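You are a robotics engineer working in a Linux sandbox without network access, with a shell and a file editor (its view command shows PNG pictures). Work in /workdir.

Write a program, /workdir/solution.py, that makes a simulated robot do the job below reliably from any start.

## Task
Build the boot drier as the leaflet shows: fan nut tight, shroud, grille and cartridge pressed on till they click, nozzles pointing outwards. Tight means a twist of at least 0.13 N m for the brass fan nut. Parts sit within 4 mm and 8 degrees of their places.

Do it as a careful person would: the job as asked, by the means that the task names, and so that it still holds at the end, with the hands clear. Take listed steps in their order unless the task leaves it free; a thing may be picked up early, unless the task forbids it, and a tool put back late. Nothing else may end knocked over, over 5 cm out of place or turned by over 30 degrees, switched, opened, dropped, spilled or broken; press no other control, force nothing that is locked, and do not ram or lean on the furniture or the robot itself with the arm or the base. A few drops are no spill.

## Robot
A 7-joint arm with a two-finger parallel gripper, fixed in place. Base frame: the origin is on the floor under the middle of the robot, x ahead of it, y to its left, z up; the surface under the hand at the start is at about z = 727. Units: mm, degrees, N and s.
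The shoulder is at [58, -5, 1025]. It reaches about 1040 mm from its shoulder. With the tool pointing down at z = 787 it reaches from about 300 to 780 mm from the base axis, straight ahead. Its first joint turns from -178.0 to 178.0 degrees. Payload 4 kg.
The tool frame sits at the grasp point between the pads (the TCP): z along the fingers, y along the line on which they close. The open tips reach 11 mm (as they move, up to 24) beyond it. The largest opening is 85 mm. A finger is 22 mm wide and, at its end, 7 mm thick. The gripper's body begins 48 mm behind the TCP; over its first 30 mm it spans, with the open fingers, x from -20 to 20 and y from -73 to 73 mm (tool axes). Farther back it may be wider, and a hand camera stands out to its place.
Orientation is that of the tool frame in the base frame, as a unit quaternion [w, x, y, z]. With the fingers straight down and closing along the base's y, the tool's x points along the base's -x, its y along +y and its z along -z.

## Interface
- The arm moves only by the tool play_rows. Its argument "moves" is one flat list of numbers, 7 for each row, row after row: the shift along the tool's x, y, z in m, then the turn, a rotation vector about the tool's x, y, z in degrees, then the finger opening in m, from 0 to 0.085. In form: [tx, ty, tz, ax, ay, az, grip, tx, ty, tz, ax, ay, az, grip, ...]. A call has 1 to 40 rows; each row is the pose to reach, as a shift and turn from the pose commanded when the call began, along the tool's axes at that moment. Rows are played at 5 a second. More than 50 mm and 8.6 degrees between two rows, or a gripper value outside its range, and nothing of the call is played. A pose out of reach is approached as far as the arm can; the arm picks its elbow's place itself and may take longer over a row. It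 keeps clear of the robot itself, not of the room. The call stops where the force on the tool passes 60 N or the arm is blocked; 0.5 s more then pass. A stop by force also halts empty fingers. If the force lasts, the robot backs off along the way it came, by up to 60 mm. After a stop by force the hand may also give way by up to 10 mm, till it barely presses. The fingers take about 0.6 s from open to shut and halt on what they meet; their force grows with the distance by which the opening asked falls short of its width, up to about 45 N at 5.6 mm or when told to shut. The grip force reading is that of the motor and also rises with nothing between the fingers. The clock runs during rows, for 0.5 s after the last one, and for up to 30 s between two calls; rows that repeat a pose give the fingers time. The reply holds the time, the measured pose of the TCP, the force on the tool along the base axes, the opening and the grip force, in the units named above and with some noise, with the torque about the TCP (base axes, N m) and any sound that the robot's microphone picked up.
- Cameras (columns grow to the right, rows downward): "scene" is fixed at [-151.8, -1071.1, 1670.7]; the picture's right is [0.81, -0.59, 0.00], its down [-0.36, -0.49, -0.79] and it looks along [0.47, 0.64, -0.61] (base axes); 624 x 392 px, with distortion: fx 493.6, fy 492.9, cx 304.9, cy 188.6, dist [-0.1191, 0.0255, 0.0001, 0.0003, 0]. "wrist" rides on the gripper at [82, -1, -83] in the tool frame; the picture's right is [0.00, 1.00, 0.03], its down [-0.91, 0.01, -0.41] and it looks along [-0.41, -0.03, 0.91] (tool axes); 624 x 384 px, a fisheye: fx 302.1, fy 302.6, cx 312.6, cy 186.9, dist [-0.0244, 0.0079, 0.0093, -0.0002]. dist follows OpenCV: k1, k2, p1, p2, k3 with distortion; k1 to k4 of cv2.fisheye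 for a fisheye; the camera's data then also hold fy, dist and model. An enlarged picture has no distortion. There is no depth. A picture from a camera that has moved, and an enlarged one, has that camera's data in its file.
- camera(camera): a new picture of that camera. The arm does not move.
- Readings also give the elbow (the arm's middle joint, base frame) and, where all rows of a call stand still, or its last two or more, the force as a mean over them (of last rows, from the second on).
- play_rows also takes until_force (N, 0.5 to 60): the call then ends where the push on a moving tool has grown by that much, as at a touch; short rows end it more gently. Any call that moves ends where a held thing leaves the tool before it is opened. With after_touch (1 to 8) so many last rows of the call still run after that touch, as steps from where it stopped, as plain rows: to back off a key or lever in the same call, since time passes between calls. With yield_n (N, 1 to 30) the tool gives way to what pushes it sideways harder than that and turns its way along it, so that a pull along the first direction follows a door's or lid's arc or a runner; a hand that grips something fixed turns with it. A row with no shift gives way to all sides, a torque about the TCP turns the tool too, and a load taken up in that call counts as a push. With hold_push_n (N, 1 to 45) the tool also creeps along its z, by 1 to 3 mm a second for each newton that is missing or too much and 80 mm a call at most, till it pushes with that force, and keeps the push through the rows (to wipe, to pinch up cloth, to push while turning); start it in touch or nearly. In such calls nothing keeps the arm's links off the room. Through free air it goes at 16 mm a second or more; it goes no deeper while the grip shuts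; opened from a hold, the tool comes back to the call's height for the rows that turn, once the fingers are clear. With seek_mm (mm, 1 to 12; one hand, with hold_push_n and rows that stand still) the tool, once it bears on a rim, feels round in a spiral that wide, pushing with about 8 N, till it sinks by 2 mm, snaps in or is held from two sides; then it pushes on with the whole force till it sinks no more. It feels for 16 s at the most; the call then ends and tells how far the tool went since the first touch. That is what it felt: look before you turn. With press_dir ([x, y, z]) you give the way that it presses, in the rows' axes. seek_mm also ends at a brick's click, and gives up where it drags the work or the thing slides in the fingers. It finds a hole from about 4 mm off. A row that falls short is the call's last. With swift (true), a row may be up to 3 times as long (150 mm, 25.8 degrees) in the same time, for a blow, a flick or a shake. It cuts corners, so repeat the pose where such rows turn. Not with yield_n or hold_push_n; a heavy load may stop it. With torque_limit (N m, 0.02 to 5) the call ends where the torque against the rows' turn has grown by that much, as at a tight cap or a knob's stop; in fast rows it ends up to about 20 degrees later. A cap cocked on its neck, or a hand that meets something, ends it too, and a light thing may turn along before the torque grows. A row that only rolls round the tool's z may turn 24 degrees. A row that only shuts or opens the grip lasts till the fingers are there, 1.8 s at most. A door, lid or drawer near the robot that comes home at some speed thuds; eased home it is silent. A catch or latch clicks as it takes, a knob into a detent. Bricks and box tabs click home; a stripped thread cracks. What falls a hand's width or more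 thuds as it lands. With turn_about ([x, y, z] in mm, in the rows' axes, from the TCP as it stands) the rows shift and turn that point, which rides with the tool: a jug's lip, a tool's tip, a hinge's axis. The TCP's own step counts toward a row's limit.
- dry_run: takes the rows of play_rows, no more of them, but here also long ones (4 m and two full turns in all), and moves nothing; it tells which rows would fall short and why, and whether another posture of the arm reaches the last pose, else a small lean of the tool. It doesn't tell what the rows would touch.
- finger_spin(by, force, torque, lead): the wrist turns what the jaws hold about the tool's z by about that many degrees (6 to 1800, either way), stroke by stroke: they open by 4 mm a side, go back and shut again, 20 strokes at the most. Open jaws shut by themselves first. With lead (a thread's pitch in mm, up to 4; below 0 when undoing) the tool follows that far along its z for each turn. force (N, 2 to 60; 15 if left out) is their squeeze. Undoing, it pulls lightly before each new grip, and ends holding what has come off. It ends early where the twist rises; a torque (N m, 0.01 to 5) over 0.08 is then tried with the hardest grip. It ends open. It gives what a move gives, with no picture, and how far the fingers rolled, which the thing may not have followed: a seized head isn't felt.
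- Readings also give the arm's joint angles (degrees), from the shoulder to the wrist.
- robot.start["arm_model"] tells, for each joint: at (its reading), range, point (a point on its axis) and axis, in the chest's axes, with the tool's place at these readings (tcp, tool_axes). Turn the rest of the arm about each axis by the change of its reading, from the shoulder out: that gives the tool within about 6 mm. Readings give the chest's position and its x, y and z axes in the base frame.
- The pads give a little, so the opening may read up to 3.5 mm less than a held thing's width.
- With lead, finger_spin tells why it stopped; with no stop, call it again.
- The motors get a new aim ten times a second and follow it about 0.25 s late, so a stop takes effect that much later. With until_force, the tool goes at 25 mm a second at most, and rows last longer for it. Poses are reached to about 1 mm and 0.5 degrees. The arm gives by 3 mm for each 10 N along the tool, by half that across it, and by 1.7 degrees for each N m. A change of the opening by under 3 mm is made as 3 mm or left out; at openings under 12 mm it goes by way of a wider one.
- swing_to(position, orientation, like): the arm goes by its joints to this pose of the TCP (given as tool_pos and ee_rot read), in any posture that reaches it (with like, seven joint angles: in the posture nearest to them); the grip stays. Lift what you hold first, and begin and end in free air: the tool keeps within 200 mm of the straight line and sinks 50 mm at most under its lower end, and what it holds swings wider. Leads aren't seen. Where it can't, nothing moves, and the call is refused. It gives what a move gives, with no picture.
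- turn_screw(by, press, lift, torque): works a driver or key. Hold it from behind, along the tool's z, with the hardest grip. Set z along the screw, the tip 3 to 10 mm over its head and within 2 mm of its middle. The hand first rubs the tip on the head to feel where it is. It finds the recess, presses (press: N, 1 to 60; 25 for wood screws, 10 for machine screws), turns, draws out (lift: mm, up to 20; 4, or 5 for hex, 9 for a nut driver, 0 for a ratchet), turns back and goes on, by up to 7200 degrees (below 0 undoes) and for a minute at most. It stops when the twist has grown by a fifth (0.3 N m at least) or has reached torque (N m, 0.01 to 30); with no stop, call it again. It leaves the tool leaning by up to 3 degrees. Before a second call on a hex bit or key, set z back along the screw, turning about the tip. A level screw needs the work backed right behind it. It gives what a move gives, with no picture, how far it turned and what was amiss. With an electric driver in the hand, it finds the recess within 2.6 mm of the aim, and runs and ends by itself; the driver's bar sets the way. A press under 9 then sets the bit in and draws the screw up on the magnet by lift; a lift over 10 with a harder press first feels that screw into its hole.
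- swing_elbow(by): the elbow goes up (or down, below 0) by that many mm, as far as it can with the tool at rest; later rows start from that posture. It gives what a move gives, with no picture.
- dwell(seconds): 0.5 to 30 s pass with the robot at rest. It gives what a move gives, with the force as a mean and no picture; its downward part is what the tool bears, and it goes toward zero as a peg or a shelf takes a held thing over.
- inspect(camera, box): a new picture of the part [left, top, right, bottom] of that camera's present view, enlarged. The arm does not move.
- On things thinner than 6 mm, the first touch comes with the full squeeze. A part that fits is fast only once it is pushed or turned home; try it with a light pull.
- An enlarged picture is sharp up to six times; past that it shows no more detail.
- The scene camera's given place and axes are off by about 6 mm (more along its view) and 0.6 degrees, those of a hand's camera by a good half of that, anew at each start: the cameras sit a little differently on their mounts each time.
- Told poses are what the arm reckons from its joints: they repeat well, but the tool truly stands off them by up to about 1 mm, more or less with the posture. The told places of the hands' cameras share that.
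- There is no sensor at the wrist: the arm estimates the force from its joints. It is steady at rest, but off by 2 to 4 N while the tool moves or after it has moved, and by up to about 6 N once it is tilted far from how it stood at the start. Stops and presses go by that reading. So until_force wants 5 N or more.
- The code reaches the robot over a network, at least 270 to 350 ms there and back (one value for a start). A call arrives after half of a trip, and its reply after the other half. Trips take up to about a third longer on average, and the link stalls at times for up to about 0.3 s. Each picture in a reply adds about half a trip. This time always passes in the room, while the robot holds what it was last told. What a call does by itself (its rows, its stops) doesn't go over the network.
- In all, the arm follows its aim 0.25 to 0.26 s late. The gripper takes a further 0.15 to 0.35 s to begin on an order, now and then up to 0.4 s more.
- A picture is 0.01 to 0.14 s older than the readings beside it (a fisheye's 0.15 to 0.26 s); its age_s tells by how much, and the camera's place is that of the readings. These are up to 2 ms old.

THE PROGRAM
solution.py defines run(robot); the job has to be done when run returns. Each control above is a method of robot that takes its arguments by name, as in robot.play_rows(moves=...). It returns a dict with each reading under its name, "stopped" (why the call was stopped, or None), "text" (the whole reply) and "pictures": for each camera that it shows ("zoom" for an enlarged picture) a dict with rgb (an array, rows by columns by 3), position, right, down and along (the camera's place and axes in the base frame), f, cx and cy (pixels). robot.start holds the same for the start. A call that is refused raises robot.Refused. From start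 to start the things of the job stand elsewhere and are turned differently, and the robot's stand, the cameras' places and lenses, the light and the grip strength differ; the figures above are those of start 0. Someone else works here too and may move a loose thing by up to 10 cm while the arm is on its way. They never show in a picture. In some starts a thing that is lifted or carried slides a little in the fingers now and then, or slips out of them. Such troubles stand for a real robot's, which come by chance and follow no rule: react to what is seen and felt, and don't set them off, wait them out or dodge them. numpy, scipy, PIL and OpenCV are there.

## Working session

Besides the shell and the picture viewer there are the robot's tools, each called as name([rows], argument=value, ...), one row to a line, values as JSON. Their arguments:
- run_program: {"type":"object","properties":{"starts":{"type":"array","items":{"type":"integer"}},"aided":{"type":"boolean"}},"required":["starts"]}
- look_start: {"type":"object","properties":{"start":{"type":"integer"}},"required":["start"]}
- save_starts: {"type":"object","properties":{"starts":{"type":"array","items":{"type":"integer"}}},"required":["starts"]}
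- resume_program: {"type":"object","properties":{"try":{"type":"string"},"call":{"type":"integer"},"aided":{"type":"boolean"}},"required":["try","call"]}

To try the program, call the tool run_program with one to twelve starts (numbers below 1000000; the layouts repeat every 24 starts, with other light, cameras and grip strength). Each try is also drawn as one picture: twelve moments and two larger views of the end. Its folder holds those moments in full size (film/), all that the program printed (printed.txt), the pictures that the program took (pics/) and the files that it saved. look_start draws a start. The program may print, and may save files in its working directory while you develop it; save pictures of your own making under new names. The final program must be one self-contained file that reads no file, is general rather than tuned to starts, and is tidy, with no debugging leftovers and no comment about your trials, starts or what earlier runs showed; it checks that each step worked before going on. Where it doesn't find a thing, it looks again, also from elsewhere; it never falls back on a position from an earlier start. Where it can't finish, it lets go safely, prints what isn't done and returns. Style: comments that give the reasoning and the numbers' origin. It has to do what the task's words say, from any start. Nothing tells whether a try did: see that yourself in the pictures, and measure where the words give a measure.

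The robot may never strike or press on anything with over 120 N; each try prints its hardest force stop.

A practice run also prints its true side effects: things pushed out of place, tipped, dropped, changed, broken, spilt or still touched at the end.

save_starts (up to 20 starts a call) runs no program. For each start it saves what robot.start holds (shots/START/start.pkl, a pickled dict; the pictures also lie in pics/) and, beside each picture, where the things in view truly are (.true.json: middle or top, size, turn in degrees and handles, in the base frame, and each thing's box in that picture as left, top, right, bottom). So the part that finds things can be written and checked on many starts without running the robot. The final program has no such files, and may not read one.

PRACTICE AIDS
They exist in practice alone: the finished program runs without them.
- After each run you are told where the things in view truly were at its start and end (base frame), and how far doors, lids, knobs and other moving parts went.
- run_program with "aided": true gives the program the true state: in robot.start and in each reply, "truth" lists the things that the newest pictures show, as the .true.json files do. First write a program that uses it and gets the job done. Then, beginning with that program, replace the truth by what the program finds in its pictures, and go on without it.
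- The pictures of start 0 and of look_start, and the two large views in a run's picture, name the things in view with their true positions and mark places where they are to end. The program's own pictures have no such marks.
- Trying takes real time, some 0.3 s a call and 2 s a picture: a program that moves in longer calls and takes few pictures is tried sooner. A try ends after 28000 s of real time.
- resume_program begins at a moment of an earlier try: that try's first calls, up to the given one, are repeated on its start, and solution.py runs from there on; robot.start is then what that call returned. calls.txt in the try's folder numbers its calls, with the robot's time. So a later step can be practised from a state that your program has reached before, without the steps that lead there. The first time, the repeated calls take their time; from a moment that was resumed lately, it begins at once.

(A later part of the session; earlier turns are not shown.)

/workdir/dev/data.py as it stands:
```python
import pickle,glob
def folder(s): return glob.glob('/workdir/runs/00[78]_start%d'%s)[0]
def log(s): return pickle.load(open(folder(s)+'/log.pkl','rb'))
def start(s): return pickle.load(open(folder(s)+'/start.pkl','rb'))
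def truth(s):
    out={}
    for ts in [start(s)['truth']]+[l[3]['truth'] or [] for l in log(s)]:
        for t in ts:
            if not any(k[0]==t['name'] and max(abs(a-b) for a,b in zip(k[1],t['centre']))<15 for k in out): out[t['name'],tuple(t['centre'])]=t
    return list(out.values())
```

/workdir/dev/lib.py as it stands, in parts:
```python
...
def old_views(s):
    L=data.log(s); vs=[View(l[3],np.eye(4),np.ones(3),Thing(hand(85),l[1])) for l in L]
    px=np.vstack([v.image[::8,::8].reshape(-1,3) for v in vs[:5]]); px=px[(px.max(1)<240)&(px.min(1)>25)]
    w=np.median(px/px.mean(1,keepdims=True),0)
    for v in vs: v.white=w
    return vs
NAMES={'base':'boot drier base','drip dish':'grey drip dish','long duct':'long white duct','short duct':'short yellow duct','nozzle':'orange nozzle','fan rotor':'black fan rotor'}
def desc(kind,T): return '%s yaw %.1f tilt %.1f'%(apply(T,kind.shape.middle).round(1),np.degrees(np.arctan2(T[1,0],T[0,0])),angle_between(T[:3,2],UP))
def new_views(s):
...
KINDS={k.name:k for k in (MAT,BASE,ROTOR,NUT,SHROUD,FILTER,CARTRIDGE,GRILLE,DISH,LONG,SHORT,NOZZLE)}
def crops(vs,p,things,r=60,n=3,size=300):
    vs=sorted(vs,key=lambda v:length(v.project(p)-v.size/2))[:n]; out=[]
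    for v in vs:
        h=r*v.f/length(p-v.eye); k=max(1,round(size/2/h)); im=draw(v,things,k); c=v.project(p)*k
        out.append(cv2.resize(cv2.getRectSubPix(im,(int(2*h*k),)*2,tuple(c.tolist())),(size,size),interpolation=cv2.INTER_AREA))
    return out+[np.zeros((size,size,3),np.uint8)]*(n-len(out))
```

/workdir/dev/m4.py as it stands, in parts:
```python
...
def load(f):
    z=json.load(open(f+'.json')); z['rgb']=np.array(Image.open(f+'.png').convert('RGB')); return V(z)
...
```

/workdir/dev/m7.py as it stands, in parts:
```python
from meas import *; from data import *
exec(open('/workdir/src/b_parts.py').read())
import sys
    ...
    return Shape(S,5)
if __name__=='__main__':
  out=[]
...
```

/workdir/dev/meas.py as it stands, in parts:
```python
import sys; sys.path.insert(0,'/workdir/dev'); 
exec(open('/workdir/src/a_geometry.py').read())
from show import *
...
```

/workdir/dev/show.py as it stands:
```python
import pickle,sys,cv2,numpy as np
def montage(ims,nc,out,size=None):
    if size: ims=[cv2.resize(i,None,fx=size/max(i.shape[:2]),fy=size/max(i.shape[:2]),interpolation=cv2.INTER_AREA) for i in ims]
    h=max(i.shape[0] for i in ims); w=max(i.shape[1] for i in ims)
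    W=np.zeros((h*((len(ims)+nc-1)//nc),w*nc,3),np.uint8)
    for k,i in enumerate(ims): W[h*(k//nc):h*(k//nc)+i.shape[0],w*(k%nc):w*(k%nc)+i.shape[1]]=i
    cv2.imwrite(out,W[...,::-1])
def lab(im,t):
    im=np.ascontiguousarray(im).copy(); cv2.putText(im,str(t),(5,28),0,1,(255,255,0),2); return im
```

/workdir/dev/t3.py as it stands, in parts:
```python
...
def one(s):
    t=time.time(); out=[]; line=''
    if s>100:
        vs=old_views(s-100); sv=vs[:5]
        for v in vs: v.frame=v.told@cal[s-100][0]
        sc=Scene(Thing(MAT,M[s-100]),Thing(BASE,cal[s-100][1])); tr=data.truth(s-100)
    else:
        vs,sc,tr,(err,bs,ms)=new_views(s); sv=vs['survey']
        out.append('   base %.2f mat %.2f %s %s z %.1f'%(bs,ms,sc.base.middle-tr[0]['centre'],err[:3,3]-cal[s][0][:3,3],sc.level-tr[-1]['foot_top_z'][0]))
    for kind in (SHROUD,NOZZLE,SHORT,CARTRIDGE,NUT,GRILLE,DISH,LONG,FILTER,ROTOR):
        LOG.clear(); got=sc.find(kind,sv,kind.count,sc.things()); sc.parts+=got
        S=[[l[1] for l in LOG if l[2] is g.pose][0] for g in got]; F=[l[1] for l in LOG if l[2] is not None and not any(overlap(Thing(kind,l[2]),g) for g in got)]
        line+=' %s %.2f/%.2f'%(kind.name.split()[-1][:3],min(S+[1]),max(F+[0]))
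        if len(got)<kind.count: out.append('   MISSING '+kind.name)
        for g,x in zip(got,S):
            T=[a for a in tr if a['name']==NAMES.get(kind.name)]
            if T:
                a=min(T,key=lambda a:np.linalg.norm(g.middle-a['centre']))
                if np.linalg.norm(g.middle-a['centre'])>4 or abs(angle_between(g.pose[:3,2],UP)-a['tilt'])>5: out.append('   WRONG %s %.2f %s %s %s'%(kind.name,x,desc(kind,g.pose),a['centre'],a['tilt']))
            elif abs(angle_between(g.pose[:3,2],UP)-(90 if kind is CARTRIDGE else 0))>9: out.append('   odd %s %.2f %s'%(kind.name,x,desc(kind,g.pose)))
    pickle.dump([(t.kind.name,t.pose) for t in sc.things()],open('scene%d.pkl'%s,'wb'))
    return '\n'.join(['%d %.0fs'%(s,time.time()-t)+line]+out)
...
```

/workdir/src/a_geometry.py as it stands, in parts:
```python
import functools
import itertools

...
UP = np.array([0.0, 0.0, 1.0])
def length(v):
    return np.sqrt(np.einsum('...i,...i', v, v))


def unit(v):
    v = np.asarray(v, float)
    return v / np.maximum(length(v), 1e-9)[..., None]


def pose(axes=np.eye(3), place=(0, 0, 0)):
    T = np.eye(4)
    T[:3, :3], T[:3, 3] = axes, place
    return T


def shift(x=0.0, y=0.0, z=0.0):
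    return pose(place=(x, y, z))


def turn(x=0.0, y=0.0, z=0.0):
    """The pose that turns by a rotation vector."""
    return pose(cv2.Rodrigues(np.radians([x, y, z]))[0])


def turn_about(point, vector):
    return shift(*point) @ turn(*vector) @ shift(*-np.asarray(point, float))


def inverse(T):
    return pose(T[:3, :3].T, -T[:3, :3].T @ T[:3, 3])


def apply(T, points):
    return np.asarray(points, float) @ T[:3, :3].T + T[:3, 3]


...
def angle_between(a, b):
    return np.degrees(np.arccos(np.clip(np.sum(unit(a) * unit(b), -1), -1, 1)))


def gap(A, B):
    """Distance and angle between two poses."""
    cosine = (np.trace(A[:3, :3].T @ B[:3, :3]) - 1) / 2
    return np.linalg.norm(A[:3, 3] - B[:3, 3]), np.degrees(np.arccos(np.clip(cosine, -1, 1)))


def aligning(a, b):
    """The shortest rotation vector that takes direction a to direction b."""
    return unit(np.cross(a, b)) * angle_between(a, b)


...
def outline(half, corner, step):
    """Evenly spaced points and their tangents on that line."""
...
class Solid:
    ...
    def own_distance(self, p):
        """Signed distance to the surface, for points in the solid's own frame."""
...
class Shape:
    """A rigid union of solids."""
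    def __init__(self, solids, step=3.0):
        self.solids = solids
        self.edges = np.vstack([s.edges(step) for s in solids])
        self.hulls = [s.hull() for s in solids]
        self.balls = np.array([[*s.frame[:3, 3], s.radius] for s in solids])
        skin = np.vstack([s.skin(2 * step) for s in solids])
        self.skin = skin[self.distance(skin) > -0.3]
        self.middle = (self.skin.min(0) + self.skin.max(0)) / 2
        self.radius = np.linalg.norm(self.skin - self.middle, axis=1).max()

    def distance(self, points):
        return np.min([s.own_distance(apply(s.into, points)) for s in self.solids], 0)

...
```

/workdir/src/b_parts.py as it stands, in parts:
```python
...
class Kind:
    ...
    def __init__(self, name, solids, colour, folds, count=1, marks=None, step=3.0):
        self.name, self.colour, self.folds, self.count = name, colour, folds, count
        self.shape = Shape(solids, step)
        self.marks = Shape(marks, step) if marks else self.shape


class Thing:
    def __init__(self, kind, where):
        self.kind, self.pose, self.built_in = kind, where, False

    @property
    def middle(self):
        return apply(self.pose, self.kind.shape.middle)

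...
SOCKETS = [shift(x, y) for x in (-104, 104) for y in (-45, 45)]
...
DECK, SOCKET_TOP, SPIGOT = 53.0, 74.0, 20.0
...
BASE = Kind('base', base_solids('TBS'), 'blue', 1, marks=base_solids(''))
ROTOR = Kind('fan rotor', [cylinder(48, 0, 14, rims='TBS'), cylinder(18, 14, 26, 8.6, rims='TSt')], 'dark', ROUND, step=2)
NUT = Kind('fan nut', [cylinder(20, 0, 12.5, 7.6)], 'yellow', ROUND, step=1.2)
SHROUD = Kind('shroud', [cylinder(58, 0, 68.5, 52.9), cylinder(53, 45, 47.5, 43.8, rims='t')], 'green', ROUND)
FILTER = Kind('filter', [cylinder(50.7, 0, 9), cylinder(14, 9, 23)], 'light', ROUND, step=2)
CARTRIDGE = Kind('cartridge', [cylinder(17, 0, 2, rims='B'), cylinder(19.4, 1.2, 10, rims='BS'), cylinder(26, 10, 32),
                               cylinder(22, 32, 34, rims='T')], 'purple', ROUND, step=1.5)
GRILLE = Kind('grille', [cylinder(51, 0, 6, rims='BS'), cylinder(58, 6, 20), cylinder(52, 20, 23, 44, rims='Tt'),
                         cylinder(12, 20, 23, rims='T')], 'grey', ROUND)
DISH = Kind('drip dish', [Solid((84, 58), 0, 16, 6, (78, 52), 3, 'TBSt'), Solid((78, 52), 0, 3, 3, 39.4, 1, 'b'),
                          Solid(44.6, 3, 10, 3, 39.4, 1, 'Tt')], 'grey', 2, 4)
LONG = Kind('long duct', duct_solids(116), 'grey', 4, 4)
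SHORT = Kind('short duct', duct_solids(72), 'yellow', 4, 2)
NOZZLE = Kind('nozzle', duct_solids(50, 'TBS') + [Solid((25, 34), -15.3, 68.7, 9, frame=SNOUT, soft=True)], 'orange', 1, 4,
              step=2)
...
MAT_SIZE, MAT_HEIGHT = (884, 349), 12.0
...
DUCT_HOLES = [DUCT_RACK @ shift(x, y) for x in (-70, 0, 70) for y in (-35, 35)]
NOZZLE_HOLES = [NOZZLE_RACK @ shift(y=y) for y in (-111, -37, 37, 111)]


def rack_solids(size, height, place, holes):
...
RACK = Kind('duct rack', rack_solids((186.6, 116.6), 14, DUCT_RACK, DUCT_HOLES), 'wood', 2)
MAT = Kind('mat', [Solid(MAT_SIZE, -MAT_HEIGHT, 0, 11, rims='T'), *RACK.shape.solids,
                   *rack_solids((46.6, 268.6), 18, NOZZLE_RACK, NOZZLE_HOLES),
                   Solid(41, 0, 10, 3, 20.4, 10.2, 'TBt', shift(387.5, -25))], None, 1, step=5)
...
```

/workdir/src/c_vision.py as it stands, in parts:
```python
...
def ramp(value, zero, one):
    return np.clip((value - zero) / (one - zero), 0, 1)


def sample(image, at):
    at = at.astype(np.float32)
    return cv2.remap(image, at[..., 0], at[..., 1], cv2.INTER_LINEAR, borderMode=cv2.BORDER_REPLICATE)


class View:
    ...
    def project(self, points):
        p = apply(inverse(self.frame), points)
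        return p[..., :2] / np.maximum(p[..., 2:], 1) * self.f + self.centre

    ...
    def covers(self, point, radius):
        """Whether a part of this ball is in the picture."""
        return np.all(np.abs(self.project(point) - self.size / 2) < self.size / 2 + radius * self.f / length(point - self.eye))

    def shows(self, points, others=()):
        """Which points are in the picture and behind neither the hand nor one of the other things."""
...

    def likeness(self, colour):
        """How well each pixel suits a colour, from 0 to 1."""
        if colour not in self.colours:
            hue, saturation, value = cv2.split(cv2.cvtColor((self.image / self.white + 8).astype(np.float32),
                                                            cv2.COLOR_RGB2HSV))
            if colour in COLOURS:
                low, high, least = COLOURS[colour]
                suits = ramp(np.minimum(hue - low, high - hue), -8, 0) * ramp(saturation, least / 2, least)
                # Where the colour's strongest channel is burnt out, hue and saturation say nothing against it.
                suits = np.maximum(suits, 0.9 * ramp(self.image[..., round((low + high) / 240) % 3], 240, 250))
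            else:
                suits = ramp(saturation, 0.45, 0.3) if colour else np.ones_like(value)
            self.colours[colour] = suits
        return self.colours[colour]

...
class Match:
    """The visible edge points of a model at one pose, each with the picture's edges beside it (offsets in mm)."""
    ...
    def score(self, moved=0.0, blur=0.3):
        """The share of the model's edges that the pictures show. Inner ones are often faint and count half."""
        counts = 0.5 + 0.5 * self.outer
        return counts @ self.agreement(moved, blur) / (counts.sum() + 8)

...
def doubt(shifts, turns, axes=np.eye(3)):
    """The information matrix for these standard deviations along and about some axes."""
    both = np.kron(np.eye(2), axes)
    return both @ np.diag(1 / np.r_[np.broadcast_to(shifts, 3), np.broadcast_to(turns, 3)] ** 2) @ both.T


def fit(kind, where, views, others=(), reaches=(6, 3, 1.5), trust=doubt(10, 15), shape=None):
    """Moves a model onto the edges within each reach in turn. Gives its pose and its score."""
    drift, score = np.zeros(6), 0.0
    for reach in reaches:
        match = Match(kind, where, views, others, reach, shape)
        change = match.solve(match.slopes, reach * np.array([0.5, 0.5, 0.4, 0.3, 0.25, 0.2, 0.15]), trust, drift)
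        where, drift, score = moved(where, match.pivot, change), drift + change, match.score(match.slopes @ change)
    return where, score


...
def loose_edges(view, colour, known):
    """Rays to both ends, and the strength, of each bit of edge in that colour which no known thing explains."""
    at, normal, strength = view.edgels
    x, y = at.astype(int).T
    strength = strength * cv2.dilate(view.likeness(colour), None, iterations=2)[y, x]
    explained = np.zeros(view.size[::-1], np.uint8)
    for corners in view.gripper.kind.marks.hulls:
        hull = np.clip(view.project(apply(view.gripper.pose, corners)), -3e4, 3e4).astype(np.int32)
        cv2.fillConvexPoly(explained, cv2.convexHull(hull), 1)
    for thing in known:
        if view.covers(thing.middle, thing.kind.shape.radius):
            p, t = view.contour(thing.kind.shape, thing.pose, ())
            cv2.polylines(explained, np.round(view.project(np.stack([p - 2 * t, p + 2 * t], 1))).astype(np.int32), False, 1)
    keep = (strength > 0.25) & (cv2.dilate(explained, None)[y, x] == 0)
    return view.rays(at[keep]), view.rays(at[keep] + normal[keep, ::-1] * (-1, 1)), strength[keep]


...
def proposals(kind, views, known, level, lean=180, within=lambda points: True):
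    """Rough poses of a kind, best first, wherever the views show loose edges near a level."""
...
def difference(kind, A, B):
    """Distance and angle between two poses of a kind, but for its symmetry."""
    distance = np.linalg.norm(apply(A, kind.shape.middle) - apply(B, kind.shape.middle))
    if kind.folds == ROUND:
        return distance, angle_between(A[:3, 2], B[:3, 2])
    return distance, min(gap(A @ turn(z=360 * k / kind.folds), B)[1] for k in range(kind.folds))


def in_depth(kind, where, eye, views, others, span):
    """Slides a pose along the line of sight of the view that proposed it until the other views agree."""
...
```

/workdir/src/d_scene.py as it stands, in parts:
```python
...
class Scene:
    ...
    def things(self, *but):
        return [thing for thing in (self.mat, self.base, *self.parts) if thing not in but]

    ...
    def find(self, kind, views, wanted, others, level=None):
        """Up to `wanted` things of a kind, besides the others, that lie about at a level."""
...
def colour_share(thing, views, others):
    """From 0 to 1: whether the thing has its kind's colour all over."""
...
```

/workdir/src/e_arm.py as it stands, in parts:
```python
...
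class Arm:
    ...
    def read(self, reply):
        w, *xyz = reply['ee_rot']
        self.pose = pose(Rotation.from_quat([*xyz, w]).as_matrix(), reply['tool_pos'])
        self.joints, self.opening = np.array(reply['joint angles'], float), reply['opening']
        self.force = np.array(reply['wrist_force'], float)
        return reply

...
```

```bash
cd /workdir/dev && export OMP_NUM_THREADS=1 && cat > t4.py <<'E'
from lib import *
ims=[]
for s,kind in ((25,FILTER),(31,FILTER),(27,FILTER),(34,NUT),(24,CARTRIDGE),(27,CARTRIDGE)):
    vs,sc,tr,_=new_views(s); sc.parts=[Thing(KINDS[n],T) for n,T in pickle.load(open('scene%d.pkl'%s,'rb'))[2:] if n!=kind.name]
    LOG.clear(); sc.find(kind,vs['survey'],1,sc.things()); print(s,[(round(l[1],2),desc(kind,l[2]),round(colour_share(Thing(kind,l[2]),vs['survey'],sc.things()),2)) if l[2] is not None else None for l in LOG][:6])
    L=[l for l in LOG if l[2] is not None]
    p=max(L,key=lambda l:l[1])[2][:3,3] if kind is not NUT else apply(sc.mat.pose,(-40,-130,0))
    ims+=crops(vs['survey'],p,sc.things(),60 if kind is not NUT else 100)
    if s in(25,34):
        for h in NOZZLE_HOLES: print([[round(Match(NOZZLE,sc.mat.pose@h@turn(z=90*k)@turn(y=t),vs['survey'],sc.things()[:2],6).score(blur=2.5),2) for k in range(4)] for t in (0,3)])
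montage(ims,6,'/tmp/a.png')
E
python t4.py | sed 's/np.float64//g'
```

```text
25 [None, ((0.33), '[959.6  52.7 797. ] yaw -169.9 tilt 67.3', (1.0)), ((0.19), '[974.2  15.9 769.2] yaw 143.7 tilt 60.2', (0.62)), ((0.28), '[964.3 180.4 796.5] yaw 176.9 tilt 88.9', (1.0)), ((0.0), '[ 899.8 -179.9  771.8] yaw -166.7 tilt 74.9', (0.0)), ((0.32), '[906.7 181.3 761.6] yaw 178.8 tilt 89.3', (1.0))]
[[(0.14), (0.21), (0.17), (0.19)], [(0.13), (0.25), (0.15), (0.19)]]
[[(0.35), (0.27), (0.19), (0.27)], [(0.4), (0.32), (0.18), (0.24)]]
[[(0.13), (0.24), (0.18), (0.29)], [(0.11), (0.26), (0.16), (0.26)]]
[[(0.37), (0.2), (0.2), (0.25)], [(0.4), (0.22), (0.2), (0.22)]]
31 [None, ((0.3), '[ 927.  -208.1  756.8] yaw 176.9 tilt 106.9', (1.0)), ((0.34), '[ 938.5 -184.3  756.1] yaw -169.3 tilt 70.6', (1.0)), ((0.35), '[ 923.9 -153.4  753.9] yaw -157.1 tilt 72.2', (0.99)), ((0.28), '[ 984.9 -239.2  760.7] yaw 174.1 tilt 93.3', (1.0)), ((0.25), '[ 963.5 -239.4  761.6] yaw 170.6 tilt 94.1', (1.0))]
27 [None, ((0.47), '[ 997.5 -103.9  750.5] yaw -165.1 tilt 72.3', (1.0)), ((0.2), '[971.1 -58.5 761.8] yaw -152.4 tilt 69.3', (0.76)), ((0.2), '[971.1 -58.4 761.7] yaw -143.1 tilt 69.4', (0.76)), ((0.55), '[ 588.3 -160.3  745.8] yaw -17.1 tilt 12.8', (1.0)), None]
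34 [None, None, None, None, None, None]
[[(0.24), (0.19), (0.15), (0.16)], [(0.25), (0.2), (0.15), (0.14)]]
[[(0.38), (0.31), (0.2), (0.3)], [(0.43), (0.32), (0.19), (0.27)]]
[[(0.14), (0.24), (0.17), (0.29)], [(0.15), (0.23), (0.15), (0.29)]]
[[(0.3), (0.19), (0.19), (0.21)], [(0.33), (0.21), (0.17), (0.2)]]
24 [((0.41), '[ 428.9 -572.9  749.8] yaw -20.1 tilt 88.6', (1.0)), None, None, None, None]
27 [((0.41), '[ 477.2 -312.4  731.8] yaw 34.2 tilt 93.2', (1.0))]
```

View /tmp/a.png

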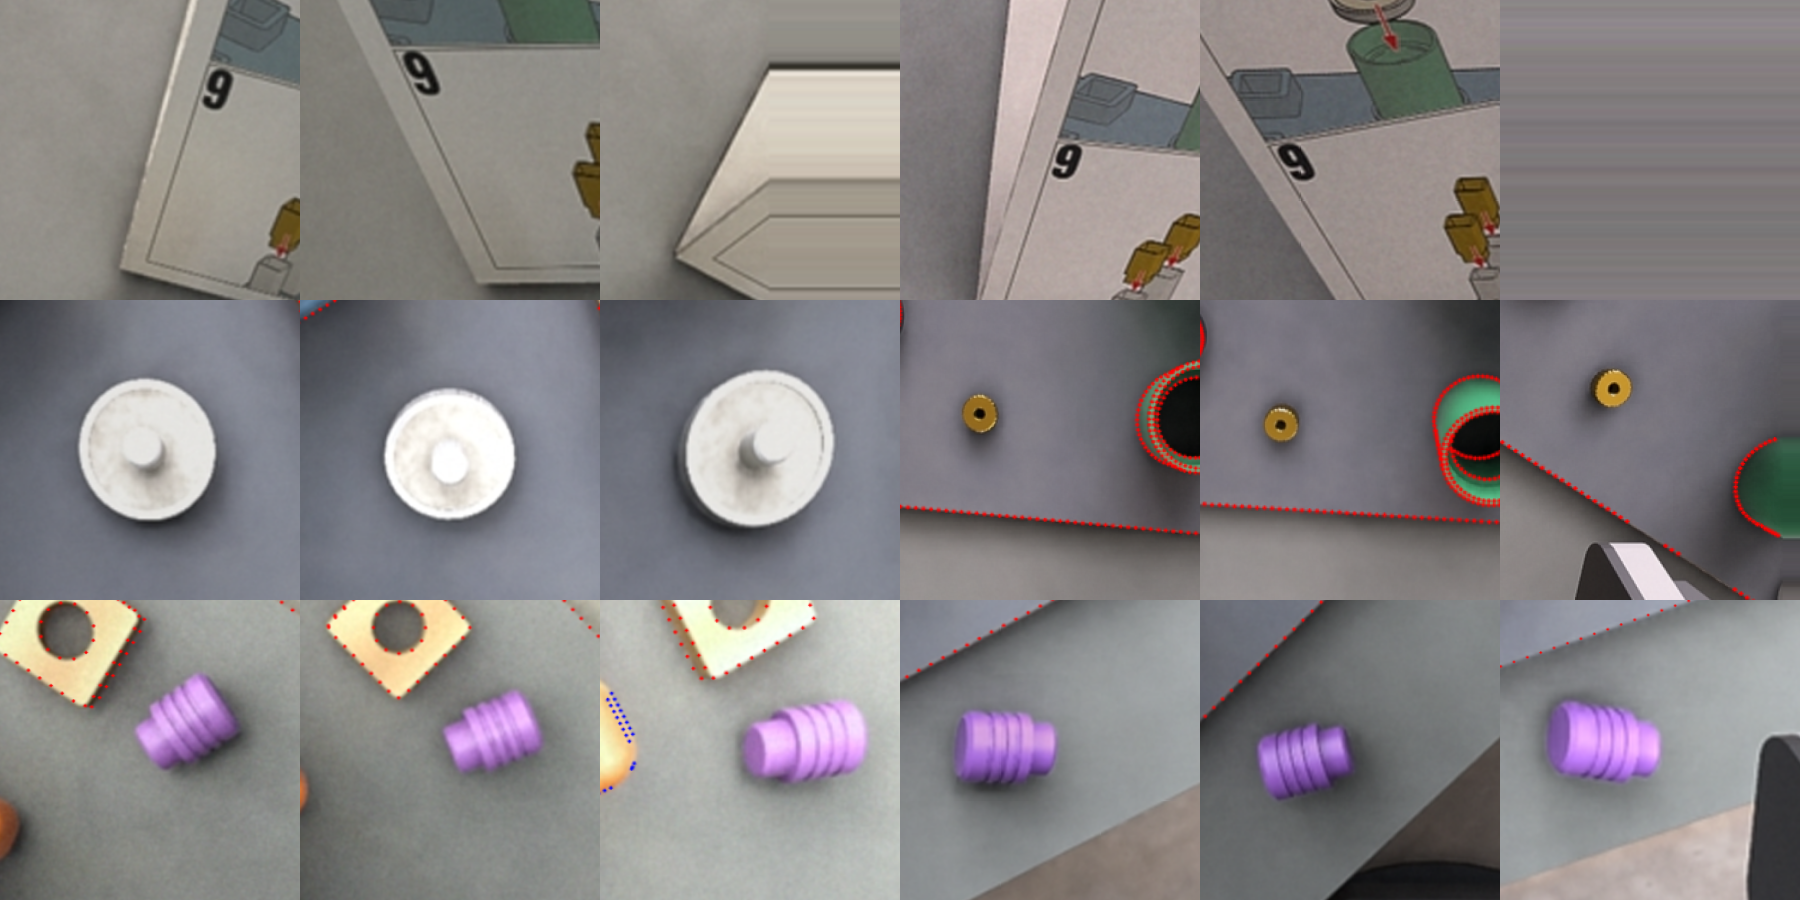

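```bash
cd /workdir/dev && export OMP_NUM_THREADS=1 && cat > t4.py <<'E'
import lib
from lib import *
f0=lib.fit; d0=lib.in_depth
def fit2(kind,where,*a,**k):
    r=f0(kind,where,*a,**k)
    if ON and len(LOG)<1: print('   fit',desc(kind,where),'->',desc(kind,r[0]),round(r[1],2))
    return r
def d2(kind,where,*a,**k):
    r=d0(kind,where,*a,**k)
    if ON and len(LOG)<1: print('   depth',desc(kind,where),'->',desc(kind,r[0]),round(r[1],2))
    return r
lib.fit=fit2; lib.in_depth=d2
for s,kind in ((25,FILTER),(31,FILTER),(34,NUT)):
    ON=False
    vs,sc,tr,_=new_views(s); sc.parts=[Thing(KINDS[n],T) for n,T in pickle.load(open('scene%d.pkl'%s,'rb'))[2:] if n!=kind.name]
    ON=True; print(s,sc.level)
    LOG.clear(); sc.find(kind,vs['survey'],1,sc.things())
E
python t4.py | sed 's/np.float64//g'
```

```text
25 748.0272088478071
   depth [ 546.6 -213.5  760.4] yaw 161.5 tilt 180.0 -> [ 549.3 -212.9  748.8] yaw 161.5 tilt 180.0 0.69
   depth [ 546.6 -213.5  760.4] yaw 161.5 tilt 0.0 -> [ 547.7 -213.3  755.6] yaw 161.5 tilt 0.0 0.67
   depth [ 547.4 -216.6  760.6] yaw -120.9 tilt 169.5 -> [ 550.1 -216.   748.9] yaw -120.9 tilt 169.5 0.74
   depth [ 549.2 -216.1  761.3] yaw -83.6 tilt 158.8 -> [ 552.2 -215.4  748.2] yaw -83.6 tilt 158.8 0.71
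   depth [ 550.3 -214.2  761.4] yaw -0.9 tilt 149.6 -> [ 552.7 -213.6  751.1] yaw -0.9 tilt 149.6 0.61
   depth [ 550.4 -212.3  761.3] yaw 86.6 tilt 158.4 -> [ 548.4 -211.8  750.9] yaw 86.6 tilt 158.4 0.71
   depth [ 551.  -217.1  760.8] yaw -67.4 tilt 166.2 -> [ 548.9 -216.7  750.5] yaw -67.4 tilt 166.2 0.73
   depth [ 545.4 -215.5  761.1] yaw -168.9 tilt 161.5 -> [ 548.  -214.9  749.4] yaw -168.9 tilt 161.5 0.77
   depth [ 549.5 -212.7  761.3] yaw 84.0 tilt 157.5 -> [ 551.3 -212.3  753.7] yaw 84.0 tilt 157.5 0.68
   depth [ 551.1 -213.9  762.9] yaw 9.8 tilt 138.5 -> [ 555.8 -212.7  743. ] yaw 9.8 tilt 138.5 0.52
   fit [ 548.  -214.9  749.4] yaw -168.9 tilt 161.5 -> [ 548.4 -214.7  748.1] yaw -169.3 tilt 167.1 0.69
   fit [ 548.4 -214.7  748.1] yaw -169.3 tilt 167.1 -> [ 548.5 -214.8  748.1] yaw -169.5 tilt 167.0 0.69
   fit [ 550.1 -216.   748.9] yaw -120.9 tilt 169.5 -> [ 549.5 -214.7  746.6] yaw -119.3 tilt 179.3 0.71
   fit [ 549.5 -214.7  746.6] yaw -119.3 tilt 179.3 -> [ 549.6 -214.6  746.5] yaw -118.9 tilt 179.3 0.72
   fit [ 548.9 -216.7  750.5] yaw -67.4 tilt 166.2 -> [ 548.9 -215.1  747.9] yaw -67.7 tilt 169.5 0.69
   fit [ 548.9 -215.1  747.9] yaw -67.7 tilt 169.5 -> [ 548.8 -214.9  747.6] yaw -68.8 tilt 169.4 0.7
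   fit [ 552.2 -215.4  748.2] yaw -83.6 tilt 158.8 -> [ 550.3 -215.1  748.2] yaw -82.5 tilt 168.6 0.63
   fit [ 550.3 -215.1  748.2] yaw -82.5 tilt 168.6 -> [ 549.5 -215.2  748. ] yaw -81.5 tilt 169.7 0.7
   fit [ 548.4 -211.8  750.9] yaw 86.6 tilt 158.4 -> [ 548.6 -214.2  747.6] yaw 88.3 tilt 168.5 0.63
   fit [ 548.6 -214.2  747.6] yaw 88.3 tilt 168.5 -> [ 549.6 -214.6  746.5] yaw 89.3 tilt 179.4 0.73
   fit [ 549.3 -212.9  748.8] yaw 161.5 tilt 180.0 -> [ 549.6 -214.6  746.6] yaw 162.6 tilt 179.9 0.72
31 736.170384948523
   depth [ 497.1 -463.4  749.6] yaw 152.3 tilt 149.5 -> [ 493.2 -464.1  736.8] yaw 152.3 tilt 149.5 0.69
   depth [ 497.1 -463.4  749.6] yaw 152.3 tilt 30.5 -> [ 498.1 -463.3  753. ] yaw 152.3 tilt 30.5 0.52
   depth [ 497.7 -466.5  749.6] yaw -119.0 tilt 150.9 -> [ 494.2 -467.1  738.1] yaw -119.0 tilt 150.9 0.78
   depth [ 495.3 -466.3  748.8] yaw -135.3 tilt 180.0 -> [ 496. -466.  734.] yaw -135.3 tilt 180.0 0.81
   depth [ 495.3 -466.3  748.8] yaw -135.3 tilt 0.0 -> [ 495.4 -466.3  746.7] yaw -135.3 tilt 0.0 0.7
   depth [ 495.3 -466.3  748.8] yaw -135.5 tilt 168.2 -> [ 495.9 -466.   735.4] yaw -135.5 tilt 168.2 0.85
   depth [ 496.9 -467.9  749. ] yaw -95.9 tilt 166.4 -> [ 497.5 -467.7  737. ] yaw -95.9 tilt 166.4 0.78
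   depth [ 498.4 -463.2  749.2] yaw 65.5 tilt 162.2 -> [ 498.9 -463.   740.1] yaw 65.5 tilt 162.2 0.66
   depth [ 500.2 -462.8  749.2] yaw 73.0 tilt 162.5 -> [ 495.9 -463.5  735. ] yaw 73.0 tilt 162.5 0.72
   depth [ 499.6 -467.7  749.5] yaw -79.3 tilt 157.1 -> [ 495.3 -468.5  735.3] yaw -79.3 tilt 157.1 0.71
   fit [ 495.9 -466.   735.4] yaw -135.5 tilt 168.2 -> [ 495.5 -466.4  735.6] yaw -135.2 tilt 166.0 0.73
   fit [ 495.5 -466.4  735.6] yaw -135.2 tilt 166.0 -> [ 495.8 -466.4  734.5] yaw -134.1 tilt 167.6 0.8
   fit [ 496. -466.  734.] yaw -135.3 tilt 180.0 -> [ 496.5 -465.2  735.5] yaw -136.0 tilt 179.9 0.83
   fit [ 496.5 -465.2  735.5] yaw -136.0 tilt 179.9 -> [ 496.7 -465.2  735.5] yaw -136.1 tilt 178.6 0.82
   fit [ 494.2 -467.1  738.1] yaw -119.0 tilt 150.9 -> [ 494.3 -467.5  737.3] yaw -107.9 tilt 151.2 0.66
   fit [ 494.3 -467.5  737.3] yaw -107.9 tilt 151.2 -> [ 495.7 -466.3  734.3] yaw -110.6 tilt 167.6 0.77
   fit [ 497.5 -467.7  737. ] yaw -95.9 tilt 166.4 -> [ 495.6 -466.5  735.5] yaw -96.1 tilt 165.9 0.73
   fit [ 495.9 -463.5  735. ] yaw 73.0 tilt 162.5 -> [ 495.5 -465.6  735.2] yaw 75.8 tilt 168.6 0.73
   fit [ 495.5 -465.6  735.2] yaw 75.8 tilt 168.6 -> [ 495.6 -466.3  734.5] yaw 75.9 tilt 167.1 0.78
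   fit [ 495.3 -468.5  735.3] yaw -79.3 tilt 157.1 -> [ 495.6 -466.5  735.5] yaw -80.5 tilt 165.6 0.72
34 751.2261031876043
   depth [ 553.3 -304.1  762.1] yaw 178.6 tilt 90.0 -> [ 553.4 -304.2  761.7] yaw 178.6 tilt 90.0 0.02
   depth [ 553.3 -304.1  762.1] yaw 178.6 tilt 90.0 -> [ 553.4 -304.2  761.7] yaw 178.6 tilt 90.0 0.02
   depth [ 553.3 -304.1  762.1] yaw 141.3 tilt 79.9 -> [ 553.4 -304.2  761.7] yaw 141.3 tilt 79.9 0.01
   depth [ 554.2 -304.5  761.9] yaw 141.3 tilt 97.7 -> [ 552.2 -302.8  770.9] yaw 141.3 tilt 97.7 0.02
   depth [ 549.1 -304.   762.1] yaw 178.9 tilt 90.0 -> [ 549.2 -304.1  761.7] yaw 178.9 tilt 90.0 0.01
   depth [ 549.1 -304.   762.1] yaw 137.1 tilt 100.2 -> [ 544.3 -299.7  784.8] yaw 137.1 tilt 100.2 0.01
   depth [ 549.1 -304.   762.1] yaw 178.9 tilt 90.0 -> [ 549.2 -304.1  761.7] yaw 178.9 tilt 90.0 0.01
   depth [ 549.1 -304.   762.1] yaw 137.1 tilt 79.8 -> [ 544.3 -299.7  784.8] yaw 137.1 tilt 79.8 0.01
   depth [ 550.4 -311.2  762.2] yaw 91.3 tilt 90.0 -> [ 550.5 -311.3  761.8] yaw 91.3 tilt 90.0 0.01
   depth [ 550.4 -311.2  762.2] yaw 132.6 tilt 100.9 -> [ 550.3 -311.1  762.6] yaw 132.6 tilt 100.9 0.01
```

```bash
cd /workdir && export OMP_NUM_THREADS=1 && python - <<'E'
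p='src/a_geometry.py'; s=open(p).read()
s=s.replace("""        self.middle = (self.skin.min(0) + self.skin.max(0)) / 2
""","""        self.bounds = self.skin.min(0), self.skin.max(0)
        self.middle = np.mean(self.bounds, 0)
        self.corners = np.vstack(self.hulls)
""")
s=s.replace("import functools\n","import collections\nimport functools\n")
open(p,'w').write(s)

p='src/c_vision.py'; s=open(p).read()
s=s.replace('''    def likeness(self, colour):''','''    def silhouettes(self, things):
        """A mask of these things and the fingers."""
        mask = np.zeros(self.size[::-1], np.uint8)
        shown = [(t.kind.shape, t.pose) for t in things if self.covers(t.middle, t.kind.shape.radius)]
        for shape, where in (*shown, (self.gripper.kind.marks, self.gripper.pose)):
            for corners in shape.hulls:
                hull = np.clip(self.project(apply(where, corners)), -3e4, 3e4).astype(np.int32)
                cv2.fillConvexPoly(mask, cv2.convexHull(hull), 1)
        return mask

    def likeness(self, colour):''')
s=s.replace('''    explained = np.zeros(view.size[::-1], np.uint8)
    for corners in view.gripper.kind.marks.hulls:
        hull = np.clip(view.project(apply(view.gripper.pose, corners)), -3e4, 3e4).astype(np.int32)
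        cv2.fillConvexPoly(explained, cv2.convexHull(hull), 1)
''','''    explained = view.silhouettes(thing for thing in known if thing.kind not in (MAT, BASE, DISH))
''')
open(p,'w').write(s)
E
cat > src/d_scene.py <<'E'


# ---------------------------------------------------------------------------
# The scene: what is known of the things on the table.
# ---------------------------------------------------------------------------

# Scores of a match. A thing that is there gets 0.5 to 0.85; clutter seldom gets more than 0.35.
SURE, LIKELY = 0.55, 0.38
# The room in which strangers are mapped: its lowest corner (z over the mat), its cells and their number.
MAP_CORNER, MAP_CELL, MAP_SIZE = np.array([0, -900, 10]), np.array([15, 15, 30]), (84, 121, 16)
TALLEST_STRANGER = 12  # layers of the map, or 340 mm


def levelled(kind, where, within):
    """The pose laid flat on the nearest face, if that lies within so many degrees."""
    up = where[2, :3]
    faces = [*np.eye(3), *-np.eye(3)] if kind.folds else [UP, -UP, unit(up * (1, 1, 0))]
    face = max(faces, key=lambda f: f @ up)
    if angle_between(face, up) > within:
        return where
    return turn_about(apply(where, kind.shape.middle), aligning(where[:3, :3] @ face, UP)) @ where


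def colour_share(thing, views, others):
    """From 0 to 1: whether the thing has its kind's colour all over."""
    suits, skin = [np.zeros(1)], thing.skin[::3]
    for view in views:
        if view.covers(thing.middle, 0):
            x, y = view.project(skin[view.shows(skin, others)]).round().astype(int).T
            bright = view.image[y, x].mean(1) / np.median(view.image[::16, ::16])
            shade = {'light': ramp(bright, 0.7, 1.1), 'dark': ramp(bright, 1.3, 0.9)}.get(thing.kind.colour, 1)
            suits.append(view.likeness(thing.kind.colour)[y, x] * shade)
    return ramp(np.concatenate(suits).mean(), 0.4, 0.75)


def overlap(a, b):
    """Whether two things claim the same room."""
    return np.linalg.norm(a.middle - b.middle) < 15 or np.mean(a.distance(b.skin) < -1) > 0.04


def find_base(views, level):
    """The pose and the score of the base, which stands near that level. Only its middle tells its ends apart."""
    found = [(None, 0.0)]
    for _, where, view in proposals(BASE, views, [], level + DECK, lean=40)[:3]:
        for yaw in (0, 180):
            start, _ = in_depth(BASE, levelled(BASE, where, 50) @ turn(z=yaw), view.eye, views, (), 60)
            found.append(fit(BASE, start, views, (), (20, 12, 8, 4, 2)))
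    return max(found, key=lambda f: f[1])


def find_mat(views, level):
    """The pose and the score of the mat. It has nearly the table's colour, so the search is for its larger rack."""
    found = [(None, 0.0)]
    for _, where, view in proposals(RACK, views, [], level + RACK.shape.middle[2], lean=40)[:3]:
        where, _ = in_depth(RACK, levelled(RACK, where, 50), view.eye, views, (), 20)
        where, _ = fit(RACK, where, views, (), (12, 8, 4, 2), LEVEL)
        found += [fit(MAT, where @ turn_about(RACK.shape.middle, (0, 0, yaw)), views, (), (15, 10, 6, 3), LEVEL)
                  for yaw in (0, 180)]
    return max(found, key=lambda f: f[1])


class Scene:
    def __init__(self, mat, base):
        self.mat, self.base, self.parts = mat, base, []
        self.strangers = np.full(MAP_SIZE, 100.0)

    @property
    def level(self):
        return self.mat.pose[2, 3]

    def things(self, *but):
        return [thing for thing in (self.mat, self.base, *self.parts) if thing not in but]

    def loose(self, kind):
        return [part for part in self.parts if part.kind is kind and not part.built_in]

    def missing(self, kind):
        return kind.count - sum(part.kind is kind for part in self.parts)

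    def move_base(self, where):
        change = where @ inverse(self.base.pose)
        for thing in (self.base, *(part for part in self.parts if part.built_in)):
            thing.pose = change @ thing.pose

    def height(self, points):
        """How far points are from the mat or the table."""
        slab = MAT.shape.solids[0]
        return np.minimum(slab.own_distance(apply(slab.into @ inverse(self.mat.pose), points)),
                          points[..., 2] - self.level + MAT_HEIGHT)

    def from_mat(self, points):
        """How far points lie beside the mat."""
        return length(np.maximum(np.abs(apply(inverse(self.mat.pose), points)[..., :2]) - np.divide(MAT_SIZE, 2), 0))

    def footing(self, thing, others):
        """1 if the thing can rest where it is seen, 0 if nothing known props it up, -1 if it is sunk in."""
        skin = thing.skin
        clear = self.height(skin)
        if clear.min() < -4:
            return -1
        holes = [self.mat.pose @ hole for hole in RACK_HOLES] + [self.base.pose @ s @ shift(z=DECK) for s in SOCKETS]
        holes += [o.pose @ shift(z=o.kind.height - SPIGOT) for o in others if o.kind in (LONG, SHORT)]
        if any(gap(hole, thing.pose)[0] < 6 for hole in holes):
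            return 1
        for other in others:
            if np.linalg.norm(other.middle - thing.middle) < other.kind.shape.radius + thing.kind.shape.radius:
                clear = np.minimum(clear, other.distance(skin))
        if np.mean(clear < -4) > 0.03:
            return -1
        feet = skin[clear < 3.5, :2].astype(np.float32)
        return int(len(feet) > 0 and cv2.pointPolygonTest(cv2.convexHull(feet), skin.mean(0)[:2].tolist(), True) > -6)

    def best_of(self, kind, rough, views, others):
        """Fits several rough poses of one thing and gives the thing that explains the most, if any."""
        starts, radius = [], kind.shape.radius
        for where, eye in rough:
            # A thing's outline looks much alike from its two ends.
            flipped = where @ turn_about(kind.shape.middle, (180, 0, 0))
            for start in (levelled(kind, where, 25), levelled(kind, flipped, 25), where):
                if start[2, 2] > 0.99 or start[:3, 2] @ where[:3, 2] > 0 or len(starts) == 1:
                    if not any(np.all(np.less(difference(kind, start, s), (radius / 4, 10))) for s, _ in starts):
                        starts.append((start, eye))
            if len(starts) >= 10:
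                break
        # A rough pose may be sunk into what it lies on, so that must not hide it yet.
        parts, ranked = [o for o in others if o.kind not in (MAT, BASE)], []
        for start, eye in starts:
            where, score = in_depth(kind, start, eye, views, parts, 24)
            flat = np.allclose(levelled(kind, where, 25), where)
            sunk = -min(self.height(apply(where, kind.shape.corners)).min(), 0)
            ranked.append((score + 0.08 * flat - 0.015 * sunk, where, flat))
        ranked.sort(key=lambda r: -r[0])
        most, best, fitted = -np.inf, None, []
        for score, where, flat in ranked[:6]:
            if score < max(0.28, 0.7 * ranked[0][0]):
                break
            trust = doubt(10, (0.5, 0.5, 15) if flat else 15)
            where, _ = fit(kind, where, views, parts, (radius / 7 + 1, radius / 10 + 1), trust)
            if any(np.all(np.less(difference(kind, where, other), (1.5, 3))) for other in fitted):
                continue
            fitted.append(where)
            thing = Thing(kind, *fit(kind, where, views, others, (radius / 10 + 1, radius / 20 + 1, 2)))
            footing = self.footing(thing, others)
            evidence = Match(kind, thing.pose, views, others, 2).evidence() * (1 if footing else 0.6)
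            thing.score = (thing.score - 0.1 * (1 - footing)) * colour_share(thing, views, others)
            if footing >= 0 and evidence > most:
                most, best = evidence, thing
        return best

    def in_racks(self, kind, views, others):
        """Rough poses of things that stand in the racks, where little of their outline shows from above."""
        for hole in RACK_HOLES if kind in (LONG, SHORT, NOZZLE) else ():
            poses = [self.mat.pose @ hole @ turn(z=90 * k) for k in range(4 // kind.folds)]
            scores = [Match(kind, where, views, others, 6).score(blur=2.5) for where in poses]
            if max(scores) > 0.28:
                where, score = fit(kind, poses[np.argmax(scores)], views, others, (6, 4, 2), doubt(2, 3))
                if score > LIKELY:
                    yield where, apply(where, 500 * UP)

    def find(self, kind, views, level):
        """Adds the missing things of a kind that the views show lying about at a level."""
        wanted, others = self.missing(kind), self.things()
        rough, found, tries = list(self.in_racks(kind, views, others)), [], 8 + 4 * wanted
        for _, where, view in proposals(kind, views, others, level + 0.7 * kind.shape.middle[2],
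                                        within=lambda p: self.from_mat(p) < 250):
            way = apply(where, kind.shape.middle) - view.eye
            lowest = np.min(kind.shape.skin @ where[2, :3]) + where[2, 3]
            rough.append((shift(*way * (level - lowest) / way[2]) @ where, view.eye))
        spots = np.reshape([apply(where, kind.shape.middle)[:2] for where, _ in rough], (-1, 2))
        left = np.ones(len(rough), bool)
        while left.any() and tries > 0 and sum(f.score > SURE for f in found) < wanted:
            group = left & (np.linalg.norm(spots - spots[left][0], axis=1) < 0.4 * kind.shape.radius + 4)
            left &= ~group
            thing = self.best_of(kind, itertools.compress(rough, group), views, others + [f for f in found if f.score > SURE])
            tries -= 1 if thing else 0.25
            if thing and thing.score > LIKELY:
                rivals = [f for f in found if overlap(thing, f)]
                if all(thing.score > rival.score for rival in rivals):
                    found = [f for f in found if f not in rivals] + [thing]
        self.parts += sorted(found, key=lambda f: -f.score)[:wanted]

    def bare(self, view):
        """A mask of what is surely no stranger: the kit, and the table as far as it runs from the mat with no edge."""
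        x, y = view.project(view.eye + 100 * loose_edges(view, None, [self.mat])[0]).round().astype(int).T
        known = view.silhouettes(self.things())
        fences = known.copy()
        fences[y, x] = 1
        _, labels, facts, _ = cv2.connectedComponentsWithStats(1 - cv2.dilate(fences, None, iterations=4), connectivity=4)
        ring = apply(self.mat.pose, outline(np.divide(MAT_SIZE, 2) + 25, 30, 5) - MAT_HEIGHT * UP)
        x, y = view.project(ring[view.shows(ring)]).round().astype(int).T
        table = np.bincount(labels[y, x], view.likeness('grey')[y, x], len(facts)) > 5
        table &= facts[:, cv2.CC_STAT_AREA] > 3000
        table[0] = False
        bare = cv2.dilate(table[labels].astype(np.uint8), None, iterations=5) | cv2.dilate(known, None, iterations=12)
        return bare > cv2.dilate(view.silhouettes([]), None, iterations=13)

    def map_strangers(self, views):
        """Carves out the room that the leaflet and other things may fill: all that no view looks through."""
        points = np.indices(MAP_SIZE).reshape(3, -1).T * MAP_CELL + MAP_CORNER + self.level * UP
        covered, seen, free = np.zeros((3, len(points)), bool)
        for view in views:
            inside = np.flatnonzero(view.shows(points) & (points[:, 2] < view.eye[2] - 100))
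            shown = inside[view.shows(points[inside], self.things(self.mat))]
            x, y = view.project(points[shown]).round().astype(int).T
            covered[inside], seen[shown], free[shown[self.bare(view)[y, x]]] = True, True, True
        # Things stand on the table, so all is free above a free point. Between the mat and the robot stands nothing.
        filled = (seen | ~covered).reshape(MAP_SIZE) & ~np.logical_or.accumulate(free.reshape(MAP_SIZE), 2)
        corners = np.vstack([apply(self.mat.pose, MAT.shape.corners)[:, :2], (0, 500), (0, -500)])
        beyond = np.ones(MAP_SIZE[1::-1], np.uint8)
        cv2.fillConvexPoly(beyond, cv2.convexHull(((corners - MAP_CORNER[:2]) / MAP_CELL[:2]).round().astype(np.int32)), 0)
        filled = ndimage.binary_opening(filled & (beyond.T > 0)[..., None], np.ones((2, 2, 1)))
        filled[..., TALLEST_STRANGER:] = False
        outside, inside = (ndimage.distance_transform_edt(f, MAP_CELL) for f in (~filled, filled))
        self.strangers = outside - np.maximum(inside - MAP_CELL[0], 0) - MAP_CELL[0] / 2

    def from_strangers(self, points):
        cells = (points - MAP_CORNER - self.level * UP) / MAP_CELL
        return ndimage.map_coordinates(self.strangers, cells.T, order=1, mode='nearest').min()
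E
python - <<'E'
p='/workdir/src/c_vision.py'; s=open(p).read()
s=s.replace('''def fit(kind, where''','''LEVEL = doubt(10, (0.05, 0.05, 10))  # for what lies flat


def fit(kind, where''')
open(p,'w').write(s)
p='/workdir/src/b_parts.py'; s=open(p).read()
s=s.replace("""    def __init__(self, kind, where):
        self.kind, self.pose, self.built_in = kind, where, False
""","""    def __init__(self, kind, where, score=0.0):
        self.kind, self.pose, self.score, self.built_in = kind, where, score, False
""")
s=s.replace("""        self.marks = Shape(marks, step) if marks else self.shape
""","""        self.marks = Shape(marks, step) if marks else self.shape
        self.height = self.shape.bounds[1][2]
""")
s=s.replace("""for y in (-111, -37, 37, 111)]
""","""for y in (-111, -37, 37, 111)]
RACK_HOLES = DUCT_HOLES + NOZZLE_HOLES
""")
open(p,'w').write(s)
E
cd dev; cat > t3.py <<'E'
from lib import *
import lib
cal=pickle.load(open('cal.pkl','rb')); M=pickle.load(open('mat.pkl','rb'))
LOG=[]; b0=Scene.best_of
def b1(*a):
    r=b0(*a)
    if r: LOG.append(r)
    return r
Scene.best_of=b1
def one(s):
    t=time.time(); out=[]; line=''
    if s>100:
        vs=old_views(s-100); sv=vs[:5]
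        for v in vs: v.frame=v.told@cal[s-100][0]
        sc=Scene(Thing(MAT,M[s-100]),Thing(BASE,cal[s-100][1])); tr=data.truth(s-100)
    else:
        vs,sc,tr,(err,bs,ms)=new_views(s); sv=vs['survey']
    for kind in (SHROUD,SHORT,NOZZLE,CARTRIDGE,NUT,GRILLE,DISH,LONG,FILTER,ROTOR):
        LOG.clear(); sc.find(kind,sv,sc.level); got=sc.loose(kind)
        F=[l.score for l in LOG if not any(overlap(l,g) for g in got)]
        line+=' %s %.2f/%.2f'%(kind.name.split()[-1][:3],min([g.score for g in got]+[1]),max(F+[0]))
        if len(got)<kind.count: out.append('   MISSING '+kind.name)
        for g in got:
            T=[a for a in tr if a['name']==NAMES.get(kind.name)]; x=g.score
            if T:
                a=min(T,key=lambda a:np.linalg.norm(g.middle-a['centre']))
                if np.linalg.norm(g.middle-a['centre'])>4 or abs(angle_between(g.pose[:3,2],UP)-a['tilt'])>5: out.append('   WRONG %s %.2f %s %s %s'%(kind.name,x,desc(kind,g.pose),a['centre'],a['tilt']))
            elif abs(angle_between(g.pose[:3,2],UP)-(90 if kind is CARTRIDGE else 0))%171>9: out.append('   odd %s %.2f %s'%(kind.name,x,desc(kind,g.pose)))
    t1=time.time(); sc.map_strangers(sv)
    pickle.dump(([(t.kind.name,t.pose) for t in sc.things()],sc.strangers.astype(np.float32)),open('scene%d.pkl'%s,'wb'))
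    return '\n'.join(['%d %.0fs+%.0f'%(s,t1-t,time.time()-t1)+line]+out)
if __name__=='__main__':
    from multiprocessing import Pool
    for r in Pool(2).imap(one,list(map(int,sys.argv[1:])) or (24,25,27,29,31,32,34,46)): print(r)
E
python t3.py 24 25 27 31 34 46
cat >> lib.py <<'E'
def load_scene(f):
    L,S=pickle.load(open(f,'rb')); T=[Thing(KINDS[n],p,.7) for n,p in L]; sc=Scene(*T[:2]); sc.parts=T[2:]; sc.strangers=S; return sc
def topdown(sc,vs,k=2.5):
    X,Y=np.meshgrid(np.arange(1250,0,-k),np.arange(900,-900,-k),indexing='ij'); P=np.stack([X,Y,0*X+sc.level],-1); im=np.zeros(X.shape+(3,),np.uint8); best=np.full(X.shape,312.)
    for v in vs:
        at=v.project(P); d=np.abs(at-312).max(-1); m=d<best; im[m]=sample(v.rgb,at)[m]; best[m]=d[m]
    for z,c in ((0,(255,0,0)),(4,(255,255,0)),(8,(0,255,255))):
        F=ndimage.map_coordinates(sc.strangers[...,z],[X/15,(Y+900)/15],order=1,mode='nearest')<0
        im[F&~ndimage.binary_erosion(F,iterations=1)]=c
    return im
E
python - <<'E'
from lib import *
montage([topdown(load_scene('scene%d.pkl'%s),new_views(s)[0]['survey']) for s in (24,25,27,31,34,46)],2,'/tmp/a.png')
E
```

```text
multiprocessing.pool.RemoteTraceback: 
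"""
Traceback (most recent call last):
  File "/workdir/dev/t3.py", line 29, in one
    t1=time.time(); sc.map_strangers(sv)
                    ~~~~~~~~~~~~~~~~^^^^
  File "/workdir/src/d_scene.py", line 205, in map_strangers
    covered[inside], seen[shown], free[shown[self.bare(view)[y, x]]] = True, True, True
                                             ~~~~~~~~~^^^^^^
  File "/workdir/src/d_scene.py", line 190, in bare
    x, y = view.project(ring[view.shows(ring)]).round().astype(int).T
                             ~~~~~~~~~~^^^^^^
  File "/workdir/src/c_vision.py", line 62, in shows
    near = seen & (way @ way - (sight @ way) ** 2 < other.kind.shape.radius ** 2)
           ~~~~~^~~~~~~~~~~~~~~~~~~~~~~~~~~~~~~~~~~~~~~~~~~~~~~~~~~~~~~~~~~~~~~~~
ValueError: operands could not be broadcast together with shapes (2,2) (2,524) 
"""

The above exception was the direct cause of the following exception:

Traceback (most recent call last):
  File "/workdir/dev/t3.py", line 34, in <module>
    for r in Pool(2).imap(one,list(map(int,sys.argv[1:])) or (24,25,27,29,31,32,34,46)): print(r)
             ~~~~~~~~~~~~^^^^^^^^^^^^^^^^^^^^^^^^^^^^^^^^^^^^^^^^^^^^^^^^^^^^^^^^^^^^^^
ValueError: operands could not be broadcast together with shapes (2,2) (2,524) 
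Traceback (most recent call last):
  File "<stdin>", line 2, in <module>
  File "/workdir/dev/lib.py", line 39, in load_scene
    L,S=pickle.load(open(f,'rb')); T=[Thing(KINDS[n],p,.7) for n,p in L]; sc=Scene(*T[:2]); sc.parts=T[2:]; sc.strangers=S; return sc
    ^^^
ValueError: too many values to unpack (expected 2)
```

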